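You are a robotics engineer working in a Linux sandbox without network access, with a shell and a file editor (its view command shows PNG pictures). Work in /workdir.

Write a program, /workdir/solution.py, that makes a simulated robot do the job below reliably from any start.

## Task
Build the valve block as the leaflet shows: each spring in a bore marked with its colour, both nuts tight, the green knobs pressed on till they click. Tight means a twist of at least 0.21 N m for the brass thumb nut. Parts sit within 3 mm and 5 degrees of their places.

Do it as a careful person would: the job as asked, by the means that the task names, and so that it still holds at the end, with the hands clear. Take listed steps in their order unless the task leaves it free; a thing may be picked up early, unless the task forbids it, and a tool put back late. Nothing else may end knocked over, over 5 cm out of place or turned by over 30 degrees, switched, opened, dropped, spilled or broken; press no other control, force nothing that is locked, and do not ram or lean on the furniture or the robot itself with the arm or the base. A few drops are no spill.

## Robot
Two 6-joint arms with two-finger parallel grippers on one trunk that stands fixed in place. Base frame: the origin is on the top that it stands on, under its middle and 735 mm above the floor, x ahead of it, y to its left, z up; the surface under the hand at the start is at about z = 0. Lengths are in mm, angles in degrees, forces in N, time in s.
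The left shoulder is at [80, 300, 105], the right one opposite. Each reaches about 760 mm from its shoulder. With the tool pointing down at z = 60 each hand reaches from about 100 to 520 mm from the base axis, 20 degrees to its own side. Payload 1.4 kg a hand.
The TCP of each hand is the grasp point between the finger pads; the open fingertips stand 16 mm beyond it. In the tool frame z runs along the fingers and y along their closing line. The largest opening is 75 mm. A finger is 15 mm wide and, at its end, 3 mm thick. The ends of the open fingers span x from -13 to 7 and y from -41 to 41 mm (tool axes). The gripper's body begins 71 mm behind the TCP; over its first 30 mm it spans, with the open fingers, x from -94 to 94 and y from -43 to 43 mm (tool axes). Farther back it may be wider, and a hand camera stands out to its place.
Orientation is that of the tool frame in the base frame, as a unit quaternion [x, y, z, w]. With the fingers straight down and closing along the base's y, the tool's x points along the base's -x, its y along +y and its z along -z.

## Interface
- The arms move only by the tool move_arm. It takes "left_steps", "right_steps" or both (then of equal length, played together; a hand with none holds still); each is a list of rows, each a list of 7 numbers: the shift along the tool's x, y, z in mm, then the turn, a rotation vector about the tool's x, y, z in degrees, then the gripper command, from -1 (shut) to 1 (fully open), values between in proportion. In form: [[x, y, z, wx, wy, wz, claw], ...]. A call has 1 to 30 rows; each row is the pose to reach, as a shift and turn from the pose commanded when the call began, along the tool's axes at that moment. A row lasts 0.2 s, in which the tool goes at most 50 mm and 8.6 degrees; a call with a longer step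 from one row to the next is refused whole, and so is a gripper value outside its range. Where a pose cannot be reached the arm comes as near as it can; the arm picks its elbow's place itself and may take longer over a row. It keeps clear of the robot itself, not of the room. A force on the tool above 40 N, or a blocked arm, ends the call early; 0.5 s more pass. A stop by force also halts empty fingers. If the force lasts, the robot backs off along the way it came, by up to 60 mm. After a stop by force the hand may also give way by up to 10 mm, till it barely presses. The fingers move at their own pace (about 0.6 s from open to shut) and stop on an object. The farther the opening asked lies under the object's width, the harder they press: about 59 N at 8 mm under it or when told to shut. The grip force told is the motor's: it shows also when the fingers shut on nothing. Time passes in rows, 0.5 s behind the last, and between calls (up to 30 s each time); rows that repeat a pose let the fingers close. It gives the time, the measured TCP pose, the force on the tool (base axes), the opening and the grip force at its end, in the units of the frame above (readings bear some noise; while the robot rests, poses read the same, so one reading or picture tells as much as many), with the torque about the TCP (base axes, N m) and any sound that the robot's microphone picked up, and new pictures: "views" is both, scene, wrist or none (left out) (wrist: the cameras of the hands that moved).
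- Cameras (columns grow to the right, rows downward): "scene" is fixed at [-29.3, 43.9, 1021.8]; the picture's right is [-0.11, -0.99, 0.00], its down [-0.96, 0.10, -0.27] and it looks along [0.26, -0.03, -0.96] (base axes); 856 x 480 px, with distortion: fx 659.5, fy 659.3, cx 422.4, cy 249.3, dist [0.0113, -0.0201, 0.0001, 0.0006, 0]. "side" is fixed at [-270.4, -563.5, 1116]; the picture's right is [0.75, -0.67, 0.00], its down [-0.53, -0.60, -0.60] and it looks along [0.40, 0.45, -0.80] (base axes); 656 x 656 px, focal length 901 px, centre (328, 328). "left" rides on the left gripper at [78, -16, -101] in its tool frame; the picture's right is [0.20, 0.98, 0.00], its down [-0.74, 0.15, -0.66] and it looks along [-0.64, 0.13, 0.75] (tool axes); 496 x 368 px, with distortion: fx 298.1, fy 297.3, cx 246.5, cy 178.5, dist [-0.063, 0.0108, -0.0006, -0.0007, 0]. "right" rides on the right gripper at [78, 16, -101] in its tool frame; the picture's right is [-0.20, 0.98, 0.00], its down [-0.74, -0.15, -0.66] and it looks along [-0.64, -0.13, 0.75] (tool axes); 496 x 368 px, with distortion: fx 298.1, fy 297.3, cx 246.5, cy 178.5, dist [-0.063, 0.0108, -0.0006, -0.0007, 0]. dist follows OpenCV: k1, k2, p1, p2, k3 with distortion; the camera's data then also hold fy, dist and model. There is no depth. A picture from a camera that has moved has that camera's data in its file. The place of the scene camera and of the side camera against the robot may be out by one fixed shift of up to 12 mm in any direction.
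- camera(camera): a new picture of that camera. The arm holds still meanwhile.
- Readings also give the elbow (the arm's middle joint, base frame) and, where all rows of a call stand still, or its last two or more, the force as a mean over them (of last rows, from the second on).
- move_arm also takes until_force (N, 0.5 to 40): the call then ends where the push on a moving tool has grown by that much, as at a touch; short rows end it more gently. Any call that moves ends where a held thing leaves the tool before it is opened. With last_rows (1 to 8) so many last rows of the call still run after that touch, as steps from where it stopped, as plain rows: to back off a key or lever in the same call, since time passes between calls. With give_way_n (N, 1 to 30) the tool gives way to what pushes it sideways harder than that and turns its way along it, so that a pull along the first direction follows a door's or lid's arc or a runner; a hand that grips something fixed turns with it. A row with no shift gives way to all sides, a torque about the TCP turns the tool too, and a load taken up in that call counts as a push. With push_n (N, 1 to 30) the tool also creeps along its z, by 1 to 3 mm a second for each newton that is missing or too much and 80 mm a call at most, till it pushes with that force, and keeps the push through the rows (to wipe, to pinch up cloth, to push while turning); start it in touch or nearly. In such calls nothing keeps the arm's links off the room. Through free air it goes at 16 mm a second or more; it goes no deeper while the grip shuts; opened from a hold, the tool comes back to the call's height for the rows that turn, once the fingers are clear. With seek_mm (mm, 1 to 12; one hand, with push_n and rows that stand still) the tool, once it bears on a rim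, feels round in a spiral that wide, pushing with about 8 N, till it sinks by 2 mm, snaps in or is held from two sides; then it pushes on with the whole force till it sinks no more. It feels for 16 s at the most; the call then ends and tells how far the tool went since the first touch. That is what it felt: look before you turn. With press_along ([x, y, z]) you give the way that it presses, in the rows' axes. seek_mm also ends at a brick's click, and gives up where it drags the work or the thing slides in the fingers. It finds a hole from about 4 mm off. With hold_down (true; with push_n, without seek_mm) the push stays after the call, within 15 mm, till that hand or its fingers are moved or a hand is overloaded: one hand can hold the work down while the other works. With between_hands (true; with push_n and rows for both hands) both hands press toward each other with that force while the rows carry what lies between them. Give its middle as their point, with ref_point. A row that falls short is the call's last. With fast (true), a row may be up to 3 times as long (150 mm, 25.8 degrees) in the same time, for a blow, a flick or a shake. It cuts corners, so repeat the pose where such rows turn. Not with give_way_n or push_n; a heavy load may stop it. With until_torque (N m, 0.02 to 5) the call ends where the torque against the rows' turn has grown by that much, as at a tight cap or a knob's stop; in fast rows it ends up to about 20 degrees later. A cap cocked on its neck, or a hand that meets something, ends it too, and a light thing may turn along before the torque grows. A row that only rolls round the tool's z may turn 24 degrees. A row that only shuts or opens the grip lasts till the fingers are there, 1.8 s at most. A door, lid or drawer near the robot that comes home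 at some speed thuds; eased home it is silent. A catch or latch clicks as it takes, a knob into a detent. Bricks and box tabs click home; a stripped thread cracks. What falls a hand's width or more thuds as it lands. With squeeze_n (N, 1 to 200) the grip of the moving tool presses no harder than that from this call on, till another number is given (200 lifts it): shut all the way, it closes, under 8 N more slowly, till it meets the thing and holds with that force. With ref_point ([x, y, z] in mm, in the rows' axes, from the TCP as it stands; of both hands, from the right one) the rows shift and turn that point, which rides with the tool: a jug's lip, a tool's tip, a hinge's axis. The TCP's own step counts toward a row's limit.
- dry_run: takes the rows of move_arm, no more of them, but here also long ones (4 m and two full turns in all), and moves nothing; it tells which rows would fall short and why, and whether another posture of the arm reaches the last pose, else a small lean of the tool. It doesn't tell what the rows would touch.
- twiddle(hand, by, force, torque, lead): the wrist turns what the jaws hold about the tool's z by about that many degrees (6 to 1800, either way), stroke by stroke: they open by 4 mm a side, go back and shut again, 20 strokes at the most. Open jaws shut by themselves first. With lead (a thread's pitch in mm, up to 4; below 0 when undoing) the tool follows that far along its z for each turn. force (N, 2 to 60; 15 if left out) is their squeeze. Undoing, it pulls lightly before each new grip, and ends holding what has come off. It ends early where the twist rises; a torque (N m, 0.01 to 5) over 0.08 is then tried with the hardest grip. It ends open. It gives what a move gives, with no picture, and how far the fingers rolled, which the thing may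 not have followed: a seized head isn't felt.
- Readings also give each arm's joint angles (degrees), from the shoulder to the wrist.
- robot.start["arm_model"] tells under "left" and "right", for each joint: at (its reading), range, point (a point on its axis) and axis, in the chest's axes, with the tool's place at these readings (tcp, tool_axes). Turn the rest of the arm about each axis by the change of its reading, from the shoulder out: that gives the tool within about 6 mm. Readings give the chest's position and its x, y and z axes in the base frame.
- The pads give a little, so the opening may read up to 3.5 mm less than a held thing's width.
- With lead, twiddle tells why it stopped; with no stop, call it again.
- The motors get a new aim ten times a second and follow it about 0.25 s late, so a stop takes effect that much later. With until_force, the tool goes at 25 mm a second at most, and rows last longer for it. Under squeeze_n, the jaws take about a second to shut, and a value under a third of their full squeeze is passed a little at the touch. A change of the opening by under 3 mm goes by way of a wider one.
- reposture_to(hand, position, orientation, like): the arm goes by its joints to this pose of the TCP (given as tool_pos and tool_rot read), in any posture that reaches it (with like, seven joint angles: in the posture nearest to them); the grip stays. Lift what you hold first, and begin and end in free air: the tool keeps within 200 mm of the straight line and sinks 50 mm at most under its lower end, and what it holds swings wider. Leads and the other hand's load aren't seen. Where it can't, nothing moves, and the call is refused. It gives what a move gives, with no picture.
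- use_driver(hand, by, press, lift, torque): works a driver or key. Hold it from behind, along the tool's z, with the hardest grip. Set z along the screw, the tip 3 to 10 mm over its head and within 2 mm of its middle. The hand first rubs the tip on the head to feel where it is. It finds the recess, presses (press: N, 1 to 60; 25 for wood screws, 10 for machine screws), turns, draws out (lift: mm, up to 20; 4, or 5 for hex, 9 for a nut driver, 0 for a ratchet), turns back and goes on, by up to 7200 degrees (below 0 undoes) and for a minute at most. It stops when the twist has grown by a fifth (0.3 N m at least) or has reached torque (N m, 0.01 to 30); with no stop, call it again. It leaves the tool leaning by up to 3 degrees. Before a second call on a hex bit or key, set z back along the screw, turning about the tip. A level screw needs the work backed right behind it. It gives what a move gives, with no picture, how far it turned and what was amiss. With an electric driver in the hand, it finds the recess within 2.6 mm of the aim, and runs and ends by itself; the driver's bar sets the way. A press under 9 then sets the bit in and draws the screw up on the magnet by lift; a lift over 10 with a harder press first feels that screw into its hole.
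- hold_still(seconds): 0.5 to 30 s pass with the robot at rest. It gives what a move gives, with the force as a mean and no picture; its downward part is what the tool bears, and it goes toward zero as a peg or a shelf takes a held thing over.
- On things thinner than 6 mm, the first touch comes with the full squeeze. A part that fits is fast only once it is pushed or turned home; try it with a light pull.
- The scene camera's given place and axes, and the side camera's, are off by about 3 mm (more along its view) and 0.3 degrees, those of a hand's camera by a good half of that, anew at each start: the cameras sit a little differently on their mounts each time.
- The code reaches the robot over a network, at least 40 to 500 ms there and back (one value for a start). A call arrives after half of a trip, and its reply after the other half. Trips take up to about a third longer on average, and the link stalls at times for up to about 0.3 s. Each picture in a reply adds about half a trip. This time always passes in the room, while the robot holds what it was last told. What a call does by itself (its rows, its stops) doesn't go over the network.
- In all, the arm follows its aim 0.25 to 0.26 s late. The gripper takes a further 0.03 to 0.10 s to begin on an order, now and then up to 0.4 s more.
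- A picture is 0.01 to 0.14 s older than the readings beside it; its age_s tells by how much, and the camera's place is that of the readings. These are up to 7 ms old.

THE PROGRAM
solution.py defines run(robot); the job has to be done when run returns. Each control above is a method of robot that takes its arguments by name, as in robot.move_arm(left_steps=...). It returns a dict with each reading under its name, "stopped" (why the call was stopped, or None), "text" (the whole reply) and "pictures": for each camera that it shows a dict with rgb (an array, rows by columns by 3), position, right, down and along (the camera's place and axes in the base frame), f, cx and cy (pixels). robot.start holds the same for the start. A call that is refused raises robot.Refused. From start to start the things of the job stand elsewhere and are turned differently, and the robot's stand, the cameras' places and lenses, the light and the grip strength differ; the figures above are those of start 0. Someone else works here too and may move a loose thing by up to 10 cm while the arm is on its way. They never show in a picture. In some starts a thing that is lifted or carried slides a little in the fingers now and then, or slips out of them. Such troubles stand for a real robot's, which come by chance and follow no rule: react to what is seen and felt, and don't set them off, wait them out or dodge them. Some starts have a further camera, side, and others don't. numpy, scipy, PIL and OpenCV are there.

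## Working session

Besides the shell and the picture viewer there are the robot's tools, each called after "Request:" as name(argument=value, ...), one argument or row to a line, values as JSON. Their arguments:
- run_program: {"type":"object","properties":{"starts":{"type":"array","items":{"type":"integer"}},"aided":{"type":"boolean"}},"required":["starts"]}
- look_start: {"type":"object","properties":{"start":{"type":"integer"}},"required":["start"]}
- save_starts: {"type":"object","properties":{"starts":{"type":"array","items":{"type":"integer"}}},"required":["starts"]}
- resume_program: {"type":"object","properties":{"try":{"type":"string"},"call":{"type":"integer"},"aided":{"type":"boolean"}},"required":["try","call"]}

Start 0 reads:
time: 0.0
left_tool_pos: [397.0, 295.3, 124.3]
left_tool_rot: [0.0, 1.0, -0.004, -0.003]
left_ft_force: [-0.3, 0.1, -0.1]
left_torque: [-0.02, 0.0, 0.02]
left_width: 75.1
left_grasp_force: 0.2
left_joint angles: [0.5, 24.9, 0.0, 74.4, 81.1, 89.5, 0.5]
left_elbow: [191.2, 301.9, 345.9]
right_tool_pos: [396.6, -295.6, 124.0]
right_tool_rot: [-0.001, 1.0, 0.003, -0.01]
right_ft_force: [-0.3, 0.6, 1.0]
right_torque: [-0.04, 0.01, 0.02]
right_width: 74.8
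right_grasp_force: 0.0
right_joint angles: [0.5, 25.5, 0.0, 73.7, 81.9, 89.7, 0.4]
right_elbow: [196.1, -302.0, 344.1]
chest position: [0.0, 0.0, 104.8]
chest axes: [[1.0, 0.0, 0.0], [0.0, 1.0, 0.0], [0.0, 0.0, 1.0]]
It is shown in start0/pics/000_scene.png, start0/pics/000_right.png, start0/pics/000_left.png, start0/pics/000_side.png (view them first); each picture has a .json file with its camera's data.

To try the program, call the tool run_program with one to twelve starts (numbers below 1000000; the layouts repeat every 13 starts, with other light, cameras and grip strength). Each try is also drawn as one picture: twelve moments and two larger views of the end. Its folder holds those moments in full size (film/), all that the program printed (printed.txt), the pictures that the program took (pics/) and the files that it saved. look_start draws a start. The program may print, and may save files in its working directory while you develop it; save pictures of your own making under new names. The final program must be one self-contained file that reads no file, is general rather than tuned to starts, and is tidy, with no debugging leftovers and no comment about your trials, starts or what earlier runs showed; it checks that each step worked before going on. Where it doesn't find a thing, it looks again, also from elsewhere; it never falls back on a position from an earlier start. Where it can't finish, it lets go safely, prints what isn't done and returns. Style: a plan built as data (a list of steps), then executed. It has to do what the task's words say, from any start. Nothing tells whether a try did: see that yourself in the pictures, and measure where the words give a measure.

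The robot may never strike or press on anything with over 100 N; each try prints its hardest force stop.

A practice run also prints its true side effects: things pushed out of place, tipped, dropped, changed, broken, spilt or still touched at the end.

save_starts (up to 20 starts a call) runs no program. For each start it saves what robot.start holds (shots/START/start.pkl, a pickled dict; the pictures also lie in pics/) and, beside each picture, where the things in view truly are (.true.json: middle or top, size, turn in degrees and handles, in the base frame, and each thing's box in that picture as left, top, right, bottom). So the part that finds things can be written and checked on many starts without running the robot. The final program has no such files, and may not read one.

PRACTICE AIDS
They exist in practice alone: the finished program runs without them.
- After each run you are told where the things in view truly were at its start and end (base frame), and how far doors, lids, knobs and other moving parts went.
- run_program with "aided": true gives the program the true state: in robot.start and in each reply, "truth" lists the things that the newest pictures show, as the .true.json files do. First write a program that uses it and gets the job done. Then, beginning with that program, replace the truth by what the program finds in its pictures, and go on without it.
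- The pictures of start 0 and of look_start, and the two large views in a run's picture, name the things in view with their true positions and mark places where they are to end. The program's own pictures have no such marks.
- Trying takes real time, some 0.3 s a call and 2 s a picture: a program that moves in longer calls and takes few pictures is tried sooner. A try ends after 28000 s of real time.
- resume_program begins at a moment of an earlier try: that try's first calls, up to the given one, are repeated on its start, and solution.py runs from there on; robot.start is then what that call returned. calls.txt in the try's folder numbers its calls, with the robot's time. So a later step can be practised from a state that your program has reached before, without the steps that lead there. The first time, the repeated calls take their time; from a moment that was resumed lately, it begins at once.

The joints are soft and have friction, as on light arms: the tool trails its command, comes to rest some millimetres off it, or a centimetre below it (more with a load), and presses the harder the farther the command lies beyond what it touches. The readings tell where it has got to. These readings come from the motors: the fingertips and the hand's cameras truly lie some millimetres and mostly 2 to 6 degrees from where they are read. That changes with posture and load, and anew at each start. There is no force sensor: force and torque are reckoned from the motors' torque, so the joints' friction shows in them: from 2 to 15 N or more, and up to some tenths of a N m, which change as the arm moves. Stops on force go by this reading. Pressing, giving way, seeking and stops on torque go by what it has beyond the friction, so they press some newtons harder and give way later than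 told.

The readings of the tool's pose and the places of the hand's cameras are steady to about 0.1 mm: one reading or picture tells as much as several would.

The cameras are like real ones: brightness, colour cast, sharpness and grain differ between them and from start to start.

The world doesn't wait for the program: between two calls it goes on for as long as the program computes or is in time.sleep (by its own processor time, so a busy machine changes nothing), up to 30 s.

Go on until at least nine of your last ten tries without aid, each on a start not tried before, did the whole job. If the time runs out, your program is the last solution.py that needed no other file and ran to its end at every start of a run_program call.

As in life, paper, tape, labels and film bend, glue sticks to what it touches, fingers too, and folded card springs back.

```bash
cd /workdir; ls -laR . | head -50; for f in start0/pics/*.json; do echo $f; cat $f; echo; done; nproc; free -g; python3 -V
```

```text
.:
total 16
drwxr-xr-x  4 agent agent 4096 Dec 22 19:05 .
drwxr-xr-x 22 root  root  4096 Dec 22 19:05 ..
drwxr-xr-x  2 agent agent 4096 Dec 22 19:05 pics
drwxr-xr-x  3 agent agent 4096 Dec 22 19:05 start0

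./pics:
total 8
drwxr-xr-x 2 agent agent 4096 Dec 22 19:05 .
drwxr-xr-x 4 agent agent 4096 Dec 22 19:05 ..

./start0:
total 12
drwxr-xr-x 3 agent agent 4096 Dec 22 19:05 .
drwxr-xr-x 4 agent agent 4096 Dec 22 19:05 ..
drwxr-xr-x 2 agent agent 4096 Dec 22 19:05 pics

./start0/pics:
total 1532
drwxr-xr-x 2 agent agent   4096 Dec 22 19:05 .
drwxr-xr-x 3 agent agent   4096 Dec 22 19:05 ..
-rw-r--r-- 1 agent agent    271 Jan  1  1970 000_left.json
-rw-r--r-- 1 agent agent 216400 Jan  1  1970 000_left.png
-rw-r--r-- 1 agent agent    271 Jan  1  1970 000_right.json
-rw-r--r-- 1 agent agent 200369 Jan  1  1970 000_right.png
-rw-r--r-- 1 agent agent    274 Jan  1  1970 000_scene.json
-rw-r--r-- 1 agent agent 505927 Jan  1  1970 000_scene.png
-rw-r--r-- 1 agent agent    197 Jan  1  1970 000_side.json
-rw-r--r-- 1 agent agent 618006 Jan  1  1970 000_side.png
start0/pics/000_left.json
{"position": [321.0, 280.9, 226.0], "right": [-0.2038, 0.979, -0.0071], "down": [0.7414, 0.159, 0.652], "along": [0.6393, 0.1276, -0.7582], "f": 298.1, "cx": 246.5, "cy": 178.5, "fy": 297.3, "dist": [-0.063, 0.0108, -0.0006, -0.0007, 0], "model": "radial", "age_s": 0.03}
start0/pics/000_right.json
{"position": [320.9, -280.4, 226.8], "right": [0.1997, 0.9799, 0.0033], "down": [0.75, -0.155, 0.643], "along": [0.6305, -0.126, -0.7659], "f": 298.1, "cx": 246.5, "cy": 178.5, "fy": 297.3, "dist": [-0.063, 0.0108, -0.0006, -0.0007, 0], "model": "radial", "age_s": 0.032}
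start0/pics/000_scene.json
{"position": [-29.3, 43.9, 1021.8], "right": [-0.1078, -0.9942, 0.0], "down": [-0.9582, 0.1039, -0.2664], "along": [0.2648, -0.0287, -0.9639], "f": 659.5, "cx": 422.4, "cy": 249.3, "fy": 659.3, "dist": [0.0113, -0.0201, 0.0001, 0.0006, 0], "model": "radial", "age_s": 0.082}
start0/pics/000_side.json
{"position": [-270.4, -563.5, 1116.0], "right": [0.7453, -0.6667, 0.0], "down": [-0.5336, -0.5966, -0.5994], "along": [0.3996, 0.4468, -0.8004], "f": 901.2, "cx": 328.0, "cy": 328.0, "age_s": 0.05}
2
               total        used        free      shared  buff/cache   available
Mem:               3           0           3           0           0           3
Swap:              0           0           0
Python 3.13.15
```

View /workdir/start0/pics/000_scene.png

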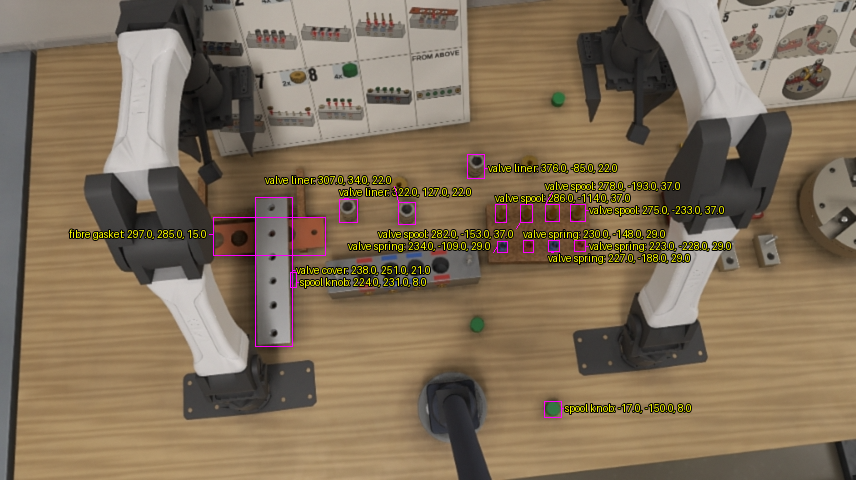

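View /workdir/start0/pics/000_side.png

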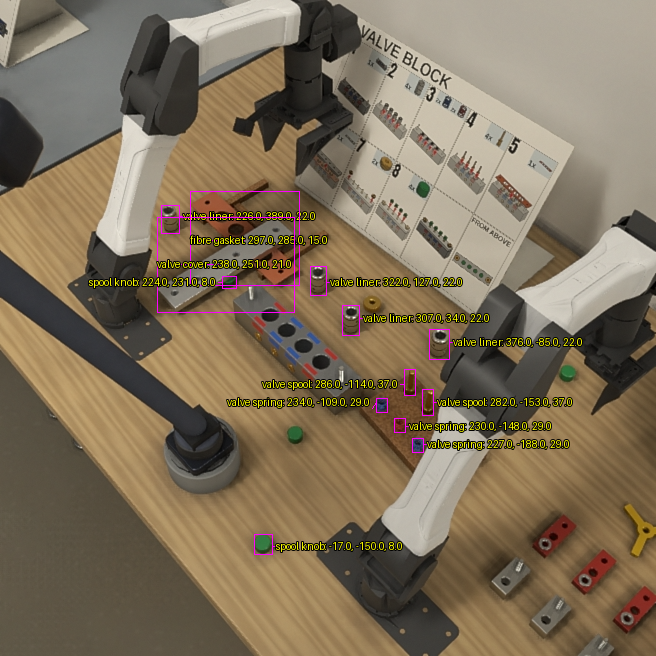

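View /workdir/start0/pics/000_left.png

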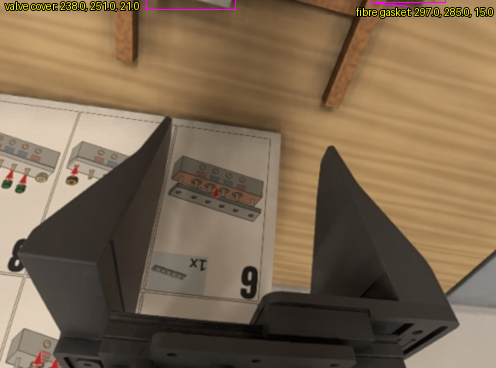

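View /workdir/start0/pics/000_right.png

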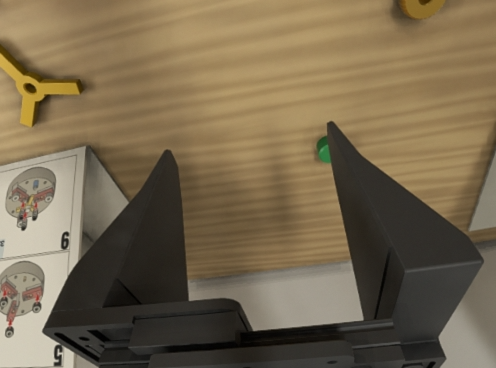

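Request:
save_starts(
  starts=[0,1,2,3,4,5,6,7,8,9,10,11,12],
)

```text
shots/0: start.pkl, pics/000_scene.true.json, pics/000_right.true.json, pics/000_left.true.json, pics/000_side.true.json
shots/1: start.pkl, pics/000_scene.true.json, pics/000_right.true.json, pics/000_left.true.json, pics/000_side.true.json
shots/2: start.pkl, pics/000_scene.true.json, pics/000_right.true.json, pics/000_left.true.json, pics/000_side.true.json
shots/3: start.pkl, pics/000_scene.true.json, pics/000_right.true.json, pics/000_left.true.json, pics/000_side.true.json
shots/4: start.pkl, pics/000_scene.true.json, pics/000_right.true.json, pics/000_left.true.json, pics/000_side.true.json
shots/5: start.pkl, pics/000_scene.true.json, pics/000_right.true.json, pics/000_left.true.json, pics/000_side.true.json
shots/6: start.pkl, pics/000_scene.true.json, pics/000_right.true.json, pics/000_left.true.json, pics/000_side.true.json
shots/7: start.pkl, pics/000_scene.true.json, pics/000_right.true.json, pics/000_left.true.json, pics/000_side.true.json
shots/8: start.pkl, pics/000_scene.true.json, pics/000_right.true.json, pics/000_left.true.json, pics/000_side.true.json
shots/9: start.pkl, pics/000_scene.true.json, pics/000_right.true.json, pics/000_left.true.json, pics/000_side.true.json
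shots/10: start.pkl, pics/000_scene.true.json, pics/000_right.true.json, pics/000_left.true.json, pics/000_side.true.json
shots/11: start.pkl, pics/000_scene.true.json, pics/000_right.true.json, pics/000_left.true.json, pics/000_side.true.json
shots/12: start.pkl, pics/000_scene.true.json, pics/000_right.true.json, pics/000_left.true.json, pics/000_side.true.json
```

```bash
cd /workdir; ls -R shots/0; python3 -c "
import pickle,json
s=pickle.load(open('shots/0/start.pkl','rb'))
for k,v in s.items():
    if k=='pictures':
        for c,p in v.items(): print(c,{a:(b if a!='rgb' else b.shape) for a,b in p.items()})
    else: print(k,v)
for c in ['scene','side','left','right']:
    t=json.load(open(f'shots/0/pics/000_{c}.true.json'))
    print(c, type(t))
    for x in (t if isinstance(t,list) else t.items()): print('  ',x)
"; pip list 2>/dev/null
```

```text
shots/0:
pics
start.pkl

shots/0/pics:
000_left.json
000_left.png
000_left.true.json
000_right.json
000_right.png
000_right.true.json
000_scene.json
000_scene.png
000_scene.true.json
000_side.json
000_side.png
000_side.true.json
stopped None
text time: 0.0
left_tool_pos: [397.0, 295.3, 124.3]
left_tool_rot: [0.0, 1.0, -0.004, -0.003]
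left_ft_force: [-0.3, 0.1, -0.1]
left_torque: [-0.02, 0.0, 0.02]
left_width: 75.1
left_grasp_force: 0.2
left_joint angles: [0.5, 24.9, 0.0, 74.4, 81.1, 89.5, 0.5]
left_elbow: [191.2, 301.9, 345.9]
right_tool_pos: [396.6, -295.6, 124.0]
right_tool_rot: [-0.001, 1.0, 0.003, -0.01]
right_ft_force: [-0.3, 0.6, 1.0]
right_torque: [-0.04, 0.01, 0.02]
right_width: 74.8
right_grasp_force: 0.0
right_joint angles: [0.5, 25.5, 0.0, 73.7, 81.9, 89.7, 0.4]
right_elbow: [196.1, -302.0, 344.1]
chest position: [0.0, 0.0, 104.8]
chest axes: [[1.0, 0.0, 0.0], [0.0, 1.0, 0.0], [0.0, 0.0, 1.0]]
time 0.0
left_tool_pos [397.0, 295.3, 124.3]
left_tool_rot [0.0, 1.0, -0.004, -0.003]
left_ft_force [-0.3, 0.1, -0.1]
left_torque [-0.02, 0.0, 0.02]
left_width 75.1
left_grasp_force 0.2
left_joint angles [0.5, 24.9, 0.0, 74.4, 81.1, 89.5, 0.5]
left_elbow [191.2, 301.9, 345.9]
right_tool_pos [396.6, -295.6, 124.0]
right_tool_rot [-0.001, 1.0, 0.003, -0.01]
right_ft_force [-0.3, 0.6, 1.0]
right_torque [-0.04, 0.01, 0.02]
right_width 74.8
right_grasp_force 0.0
right_joint angles [0.5, 25.5, 0.0, 73.7, 81.9, 89.7, 0.4]
right_elbow [196.1, -302.0, 344.1]
chest position [0.0, 0.0, 104.8]
chest axes [[1.0, 0.0, 0.0], [0.0, 1.0, 0.0], [0.0, 0.0, 1.0]]
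scene {'position': array([ -29.3,   43.9, 1021.8]), 'right': array([-0.1078, -0.9942,  0.    ]), 'down': array([-0.9582,  0.1039, -0.2664]), 'along': array([ 0.2648, -0.0287, -0.9639]), 'f': 659.5, 'cx': 422.4, 'cy': 249.3, 'fy': 659.3, 'dist': array([ 0.0113, -0.0201,  0.0001,  0.0006,  0.    ]), 'model': 'radial', 'age_s': 0.082, 'rgb': (480, 856, 3)}
right {'position': array([ 320.9, -280.4,  226.8]), 'right': array([0.1997, 0.9799, 0.0033]), 'down': array([ 0.75 , -0.155,  0.643]), 'along': array([ 0.6305, -0.126 , -0.7659]), 'f': 298.1, 'cx': 246.5, 'cy': 178.5, 'fy': 297.3, 'dist': array([-0.063 ,  0.0108, -0.0006, -0.0007,  0.    ]), 'model': 'radial', 'age_s': 0.032, 'rgb': (368, 496, 3)}
left {'position': array([321. , 280.9, 226. ]), 'right': array([-0.2038,  0.979 , -0.0071]), 'down': array([0.7414, 0.159 , 0.652 ]), 'along': array([ 0.6393,  0.1276, -0.7582]), 'f': 298.1, 'cx': 246.5, 'cy': 178.5, 'fy': 297.3, 'dist': array([-0.063 ,  0.0108, -0.0006, -0.0007,  0.    ]), 'model': 'radial', 'age_s': 0.03, 'rgb': (368, 496, 3)}
side {'position': array([-270.4, -563.5, 1116. ]), 'right': array([ 0.7453, -0.6667,  0.    ]), 'down': array([-0.5336, -0.5966, -0.5994]), 'along': array([ 0.3996,  0.4468, -0.8004]), 'f': 901.2, 'cx': 328.0, 'cy': 328.0, 'age_s': 0.05, 'rgb': (656, 656, 3)}
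arm_model {'left': {'at': [0.49, 24.88, 0.0, 74.43, 81.07, 89.49, 0.5], 'range': [[-148.0, 173.0], [-88.0, 118.0], [0.0, 0.0], [2.0, 175.0], [-88.0, 88.0], [2.0, 178.0], [-118.0, 118.0]], 'point': [[60.0, 300.0, -40.9], [80.0, 299.8, 0.0], [80.0, 299.8, 0.0], [191.0, 298.9, 239.5], [442.5, 296.7, 259.2], [481.5, 296.4, 184.9], [441.8, 296.4, 149.9]], 'axis': [[0.0, 0.0, -1.0], [0.0085, 1.0, 0.0], [0.0, 0.0, 0.0], [0.0085, 1.0, 0.0], [0.0085, 1.0, 0.0], [0.9999, -0.0085, -0.0064], [0.0065, 0.0088, 0.9999]], 'slides': [False, False, False, False, False, False, False], 'tcp': [397.0, 295.3, 19.2], 'tool_axes': [[-1.0, -0.0003, 0.0065], [-0.0004, 1.0, -0.0088], [-0.0065, -0.0088, -0.9999]]}, 'right': {'at': [0.5, 25.49, 0.0, 73.71, 81.86, 89.65, 0.36], 'range': [[-148.0, 173.0], [-88.0, 118.0], [0.0, 0.0], [2.0, 175.0], [-88.0, 88.0], [2.0, 178.0], [-118.0, 118.0]], 'point': [[60.0, -300.0, -40.9], [80.0, -299.8, 0.0], [80.0, -299.8, 0.0], [193.6, -298.8, 238.3], [445.1, -296.6, 258.4], [483.2, -296.3, 183.7], [443.0, -296.4, 149.1]], 'axis': [[0.0, 0.0, 1.0], [-0.0087, 1.0, 0.0], [0.0, 0.0, 0.0], [-0.0087, 1.0, 0.0], [-0.0087, 1.0, 0.0], [-0.9998, -0.0087, 0.0186], [-0.0187, 0.0059, -0.9998]], 'slides': [False, False, False, False, False, False, False], 'tcp': [396.6, -295.8, 18.9], 'tool_axes': [[-0.9998, -0.0024, 0.0186], [-0.0023, 1.0, 0.006], [-0.0187, 0.0059, -0.9998]]}}
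scene <class 'dict'>
   ('time_s', 0.0)
   ('things', [{'name': 'valve liner', 'centre': [322.0, 127.0, 22.0], 'size': [25.0, 25.0, 44.0], 'yaw': -74.0, 'tilt': 0, 'foot_top_z': [0.0, 44.0], 'box': [339, 199, 357, 222]}, {'name': 'valve spring', 'centre': [230.0, -148.0, 29.0], 'size': [14.0, 14.0, 18.0], 'yaw': -95.0, 'tilt': 0, 'foot_top_z': [20.0, 38.0], 'box': [523, 240, 533, 252]}, {'name': 'valve spool', 'centre': [286.0, -114.0, 37.0], 'size': [15.0, 15.0, 63.0], 'yaw': -95.0, 'tilt': 0, 'foot_top_z': [5.0, 68.0], 'box': [495, 204, 506, 222]}, {'name': 'valve liner', 'centre': [376.0, -85.0, 22.0], 'size': [25.0, 25.0, 44.0], 'yaw': 2.0, 'tilt': 0, 'foot_top_z': [0.0, 44.0], 'box': [467, 154, 484, 178]}, {'name': 'valve spring', 'centre': [234.0, -109.0, 29.0], 'size': [14.0, 14.0, 18.0], 'yaw': -95.0, 'tilt': 0, 'foot_top_z': [20.0, 38.0], 'box': [497, 241, 507, 252]}, {'name': 'valve spool', 'centre': [282.0, -153.0, 37.0], 'size': [15.0, 15.0, 63.0], 'yaw': -95.0, 'tilt': 0, 'foot_top_z': [5.0, 68.0], 'box': [520, 204, 532, 222]}, {'name': 'valve liner', 'centre': [226.0, 389.0, 22.0], 'size': [25.0, 25.0, 44.0], 'yaw': -151.0, 'tilt': 0, 'foot_top_z': [0.0, 44.0]}, {'name': 'valve spring', 'centre': [227.0, -188.0, 29.0], 'size': [14.0, 14.0, 18.0], 'yaw': -95.0, 'tilt': 0, 'foot_top_z': [20.0, 38.0], 'box': [548, 240, 559, 251]}, {'name': 'valve spool', 'centre': [278.0, -193.0, 37.0], 'size': [15.0, 15.0, 63.0], 'yaw': -95.0, 'tilt': 0, 'foot_top_z': [5.0, 68.0], 'box': [545, 204, 559, 221]}, {'name': 'valve liner', 'centre': [307.0, 34.0, 22.0], 'size': [25.0, 25.0, 44.0], 'yaw': -86.0, 'tilt': 0, 'foot_top_z': [0.0, 44.0], 'box': [398, 202, 415, 224]}, {'name': 'valve spring', 'centre': [223.0, -228.0, 29.0], 'size': [14.0, 14.0, 18.0], 'yaw': -95.0, 'tilt':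 0, 'foot_top_z': [20.0, 38.0], 'box': [574, 240, 585, 251]}, {'name': 'valve spool', 'centre': [275.0, -233.0, 37.0], 'size': [15.0, 15.0, 63.0], 'yaw': -95.0, 'tilt': 0, 'foot_top_z': [5.0, 68.0], 'box': [570, 204, 585, 221]}, {'name': 'fibre gasket', 'centre': [297.0, 285.0, 15.0], 'size': [232.0, 50.0, 2.0], 'yaw': -92.0, 'tilt': 0, 'foot_top_z': [14.0, 16.0], 'box': [213, 217, 325, 255]}, {'name': 'valve cover', 'centre': [238.0, 251.0, 21.0], 'size': [232.0, 50.0, 12.0], 'yaw': 178.0, 'tilt': 2, 'foot_top_z': [11.0, 31.0], 'box': [255, 197, 292, 346]}, {'name': 'spool knob', 'centre': [224.0, 231.0, 8.0], 'size': [22.0, 22.0, 15.0], 'yaw': -61.0, 'tilt': 1, 'foot_top_z': [0.0, 15.0], 'box': [290, 272, 296, 287]}, {'name': 'spool knob', 'centre': [-17.0, -150.0, 8.0], 'size': [22.0, 22.0, 15.0], 'yaw': -164.0, 'tilt': 0, 'foot_top_z': [0.0, 15.0], 'box': [544, 401, 561, 417]}])
side <class 'dict'>
   ('time_s', 0.0)
   ('things', [{'name': 'valve liner', 'centre': [322.0, 127.0, 22.0], 'size': [25.0, 25.0, 44.0], 'yaw': -74.0, 'tilt': 0, 'foot_top_z': [0.0, 44.0], 'box': [310, 266, 326, 295]}, {'name': 'valve spring', 'centre': [230.0, -148.0, 29.0], 'size': [14.0, 14.0, 18.0], 'yaw': -95.0, 'tilt': 0, 'foot_top_z': [20.0, 38.0], 'box': [394, 418, 405, 432]}, {'name': 'valve spool', 'centre': [286.0, -114.0, 37.0], 'size': [15.0, 15.0, 63.0], 'yaw': -95.0, 'tilt': 0, 'foot_top_z': [5.0, 68.0], 'box': [404, 369, 415, 395]}, {'name': 'valve liner', 'centre': [376.0, -85.0, 22.0], 'size': [25.0, 25.0, 44.0], 'yaw': 2.0, 'tilt': 0, 'foot_top_z': [0.0, 44.0], 'box': [429, 329, 449, 359]}, {'name': 'valve spring', 'centre': [234.0, -109.0, 29.0], 'size': [14.0, 14.0, 18.0], 'yaw': -95.0, 'tilt': 0, 'foot_top_z': [20.0, 38.0], 'box': [376, 398, 387, 412]}, {'name': 'valve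 spool', 'centre': [282.0, -153.0, 37.0], 'size': [15.0, 15.0, 63.0], 'yaw': -95.0, 'tilt': 0, 'foot_top_z': [5.0, 68.0], 'box': [422, 389, 433, 415]}, {'name': 'valve liner', 'centre': [226.0, 389.0, 22.0], 'size': [25.0, 25.0, 44.0], 'yaw': -151.0, 'tilt': 0, 'foot_top_z': [0.0, 44.0], 'box': [161, 205, 179, 233]}, {'name': 'valve spring', 'centre': [227.0, -188.0, 29.0], 'size': [14.0, 14.0, 18.0], 'yaw': -95.0, 'tilt': 0, 'foot_top_z': [20.0, 38.0], 'box': [412, 438, 423, 452]}, {'name': 'valve spool', 'centre': [278.0, -193.0, 37.0], 'size': [15.0, 15.0, 63.0], 'yaw': -95.0, 'tilt': 0, 'foot_top_z': [5.0, 68.0]}, {'name': 'valve liner', 'centre': [307.0, 34.0, 22.0], 'size': [25.0, 25.0, 44.0], 'yaw': -86.0, 'tilt': 0, 'foot_top_z': [0.0, 44.0], 'box': [342, 305, 359, 335]}, {'name': 'valve spring', 'centre': [223.0, -228.0, 29.0], 'size': [14.0, 14.0, 18.0], 'yaw': -95.0, 'tilt': 0, 'foot_top_z': [20.0, 38.0]}, {'name': 'valve spool', 'centre': [275.0, -233.0, 37.0], 'size': [15.0, 15.0, 63.0], 'yaw': -95.0, 'tilt': 0, 'foot_top_z': [5.0, 68.0]}, {'name': 'fibre gasket', 'centre': [297.0, 285.0, 15.0], 'size': [232.0, 50.0, 2.0], 'yaw': -92.0, 'tilt': 0, 'foot_top_z': [14.0, 16.0], 'box': [190, 191, 299, 285]}, {'name': 'valve cover', 'centre': [238.0, 251.0, 21.0], 'size': [232.0, 50.0, 12.0], 'yaw': 178.0, 'tilt': 2, 'foot_top_z': [11.0, 31.0], 'box': [157, 217, 294, 312]}, {'name': 'spool knob', 'centre': [224.0, 231.0, 8.0], 'size': [22.0, 22.0, 15.0], 'yaw': -61.0, 'tilt': 1, 'foot_top_z': [0.0, 15.0], 'box': [222, 276, 236, 288]}, {'name': 'spool knob', 'centre': [-17.0, -150.0, 8.0], 'size': [22.0, 22.0, 15.0], 'yaw': -164.0, 'tilt': 0, 'foot_top_z': [0.0, 15.0], 'box': [254, 534, 272, 554]}])
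left <class 'dict'>
   ('time_s', 0.0)
   ('things', [{'name': 'valve liner', 'centre': [322.0, 127.0, 22.0], 'size': [25.0, 25.0, 44.0], 'yaw': -74.0, 'tilt': 0, 'foot_top_z': [0.0, 44.0]}, {'name': 'valve spring', 'centre': [230.0, -148.0, 29.0], 'size': [14.0, 14.0, 18.0], 'yaw': -95.0, 'tilt': 0, 'foot_top_z': [20.0, 38.0]}, {'name': 'valve spool', 'centre': [286.0, -114.0, 37.0], 'size': [15.0, 15.0, 63.0], 'yaw': -95.0, 'tilt': 0, 'foot_top_z': [5.0, 68.0]}, {'name': 'valve liner', 'centre': [376.0, -85.0, 22.0], 'size': [25.0, 25.0, 44.0], 'yaw': 2.0, 'tilt': 0, 'foot_top_z': [0.0, 44.0]}, {'name': 'valve spring', 'centre': [234.0, -109.0, 29.0], 'size': [14.0, 14.0, 18.0], 'yaw': -95.0, 'tilt': 0, 'foot_top_z': [20.0, 38.0]}, {'name': 'valve spool', 'centre': [282.0, -153.0, 37.0], 'size': [15.0, 15.0, 63.0], 'yaw': -95.0, 'tilt': 0, 'foot_top_z': [5.0, 68.0]}, {'name': 'valve liner', 'centre': [226.0, 389.0, 22.0], 'size': [25.0, 25.0, 44.0], 'yaw': -151.0, 'tilt': 0, 'foot_top_z': [0.0, 44.0]}, {'name': 'valve spring', 'centre': [227.0, -188.0, 29.0], 'size': [14.0, 14.0, 18.0], 'yaw': -95.0, 'tilt': 0, 'foot_top_z': [20.0, 38.0]}, {'name': 'valve spool', 'centre': [278.0, -193.0, 37.0], 'size': [15.0, 15.0, 63.0], 'yaw': -95.0, 'tilt': 0, 'foot_top_z': [5.0, 68.0]}, {'name': 'valve liner', 'centre': [307.0, 34.0, 22.0], 'size': [25.0, 25.0, 44.0], 'yaw': -86.0, 'tilt': 0, 'foot_top_z': [0.0, 44.0]}, {'name': 'valve spring', 'centre': [223.0, -228.0, 29.0], 'size': [14.0, 14.0, 18.0], 'yaw': -95.0, 'tilt': 0, 'foot_top_z': [20.0, 38.0]}, {'name': 'valve spool', 'centre': [275.0, -233.0, 37.0], 'size': [15.0, 15.0, 63.0], 'yaw': -95.0, 'tilt': 0, 'foot_top_z': [5.0, 68.0]}, {'name': 'fibre gasket', 'centre': [297.0, 285.0, 15.0], 'size': [232.0, 50.0, 2.0], 'yaw':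 -92.0, 'tilt': 0, 'foot_top_z': [14.0, 16.0], 'box': [371, -20, 445, 2]}, {'name': 'valve cover', 'centre': [238.0, 251.0, 21.0], 'size': [232.0, 50.0, 12.0], 'yaw': 178.0, 'tilt': 2, 'foot_top_z': [11.0, 31.0], 'box': [146, -22, 235, 9]}, {'name': 'spool knob', 'centre': [224.0, 231.0, 8.0], 'size': [22.0, 22.0, 15.0], 'yaw': -61.0, 'tilt': 1, 'foot_top_z': [0.0, 15.0]}, {'name': 'spool knob', 'centre': [-17.0, -150.0, 8.0], 'size': [22.0, 22.0, 15.0], 'yaw': -164.0, 'tilt': 0, 'foot_top_z': [0.0, 15.0]}])
right <class 'dict'>
   ('time_s', 0.0)
   ('things', [{'name': 'valve liner', 'centre': [322.0, 127.0, 22.0], 'size': [25.0, 25.0, 44.0], 'yaw': -74.0, 'tilt': 0, 'foot_top_z': [0.0, 44.0]}, {'name': 'valve spring', 'centre': [230.0, -148.0, 29.0], 'size': [14.0, 14.0, 18.0], 'yaw': -95.0, 'tilt': 0, 'foot_top_z': [20.0, 38.0]}, {'name': 'valve spool', 'centre': [286.0, -114.0, 37.0], 'size': [15.0, 15.0, 63.0], 'yaw': -95.0, 'tilt': 0, 'foot_top_z': [5.0, 68.0]}, {'name': 'valve liner', 'centre': [376.0, -85.0, 22.0], 'size': [25.0, 25.0, 44.0], 'yaw': 2.0, 'tilt': 0, 'foot_top_z': [0.0, 44.0]}, {'name': 'valve spring', 'centre': [234.0, -109.0, 29.0], 'size': [14.0, 14.0, 18.0], 'yaw': -95.0, 'tilt': 0, 'foot_top_z': [20.0, 38.0]}, {'name': 'valve spool', 'centre': [282.0, -153.0, 37.0], 'size': [15.0, 15.0, 63.0], 'yaw': -95.0, 'tilt': 0, 'foot_top_z': [5.0, 68.0]}, {'name': 'valve liner', 'centre': [226.0, 389.0, 22.0], 'size': [25.0, 25.0, 44.0], 'yaw': -151.0, 'tilt': 0, 'foot_top_z': [0.0, 44.0]}, {'name': 'valve spring', 'centre': [227.0, -188.0, 29.0], 'size': [14.0, 14.0, 18.0], 'yaw': -95.0, 'tilt': 0, 'foot_top_z': [20.0, 38.0]}, {'name': 'valve spool', 'centre': [278.0, -193.0, 37.0], 'size': [15.0, 15.0, 63.0], 'yaw': -95.0, 'tilt': 0, 'foot_top_z': [5.0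, 68.0]}, {'name': 'valve liner', 'centre': [307.0, 34.0, 22.0], 'size': [25.0, 25.0, 44.0], 'yaw': -86.0, 'tilt': 0, 'foot_top_z': [0.0, 44.0]}, {'name': 'valve spring', 'centre': [223.0, -228.0, 29.0], 'size': [14.0, 14.0, 18.0], 'yaw': -95.0, 'tilt': 0, 'foot_top_z': [20.0, 38.0]}, {'name': 'valve spool', 'centre': [275.0, -233.0, 37.0], 'size': [15.0, 15.0, 63.0], 'yaw': -95.0, 'tilt': 0, 'foot_top_z': [5.0, 68.0]}, {'name': 'fibre gasket', 'centre': [297.0, 285.0, 15.0], 'size': [232.0, 50.0, 2.0], 'yaw': -92.0, 'tilt': 0, 'foot_top_z': [14.0, 16.0]}, {'name': 'valve cover', 'centre': [238.0, 251.0, 21.0], 'size': [232.0, 50.0, 12.0], 'yaw': 178.0, 'tilt': 2, 'foot_top_z': [11.0, 31.0]}, {'name': 'spool knob', 'centre': [224.0, 231.0, 8.0], 'size': [22.0, 22.0, 15.0], 'yaw': -61.0, 'tilt': 1, 'foot_top_z': [0.0, 15.0]}, {'name': 'spool knob', 'centre': [-17.0, -150.0, 8.0], 'size': [22.0, 22.0, 15.0], 'yaw': -164.0, 'tilt': 0, 'foot_top_z': [0.0, 15.0]}])
```

```bash
cd /workdir; mkdir -p v; python3 -c "
from PIL import Image
im=Image.open('shots/0/pics/000_scene.png'); im.resize((1712,960),Image.LANCZOS).save('v/a.png')
im=Image.open('shots/0/pics/000_side.png'); im.crop((280,10,600,330)).resize((1280,1280),Image.LANCZOS).save('v/b.png')
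im.crop((130,170,480,480)).resize((1400,1240),Image.LANCZOS).save('v/c.png')
"; ls shots/*/pics/*side.png; python3 -c "
import numpy,scipy,cv2,PIL;print(numpy.__version__,scipy.__version__,cv2.__version__,PIL.__version__)"; which gcc g++ cc; python3 -c "import torch" ; python3 -c "import matplotlib"; python3 -c "import sklearn"; python3 -c "import numba"
```

```text
shots/0/pics/000_side.png
shots/1/pics/000_side.png
shots/10/pics/000_side.png
shots/11/pics/000_side.png
shots/12/pics/000_side.png
shots/2/pics/000_side.png
shots/3/pics/000_side.png
shots/4/pics/000_side.png
shots/5/pics/000_side.png
shots/6/pics/000_side.png
shots/7/pics/000_side.png
shots/8/pics/000_side.png
shots/9/pics/000_side.png
2.3.5 1.16.1 4.12.0 12.3.0which: no gcc in (/usr/local/sbin:/usr/local/bin:/usr/sbin:/usr/bin:/sbin:/bin)
which: no g++ in (/usr/local/sbin:/usr/local/bin:/usr/sbin:/usr/bin:/sbin:/bin)
which: no cc in (/usr/local/sbin:/usr/local/bin:/usr/sbin:/usr/bin:/sbin:/bin)
Traceback (most recent call last):
  File "<string>", line 1, in <module>
    import torch
ModuleNotFoundError: No module named 'torch'
Traceback (most recent call last):
  File "<string>", line 1, in <module>
    import matplotlib
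ModuleNotFoundError: No module named 'matplotlib'
Traceback (most recent call last):
  File "<string>", line 1, in <module>
    import sklearn
ModuleNotFoundError: No module named 'sklearn'
Traceback (most recent call last):
  File "<string>", line 1, in <module>
    import numba
ModuleNotFoundError: No module named 'numba'
```

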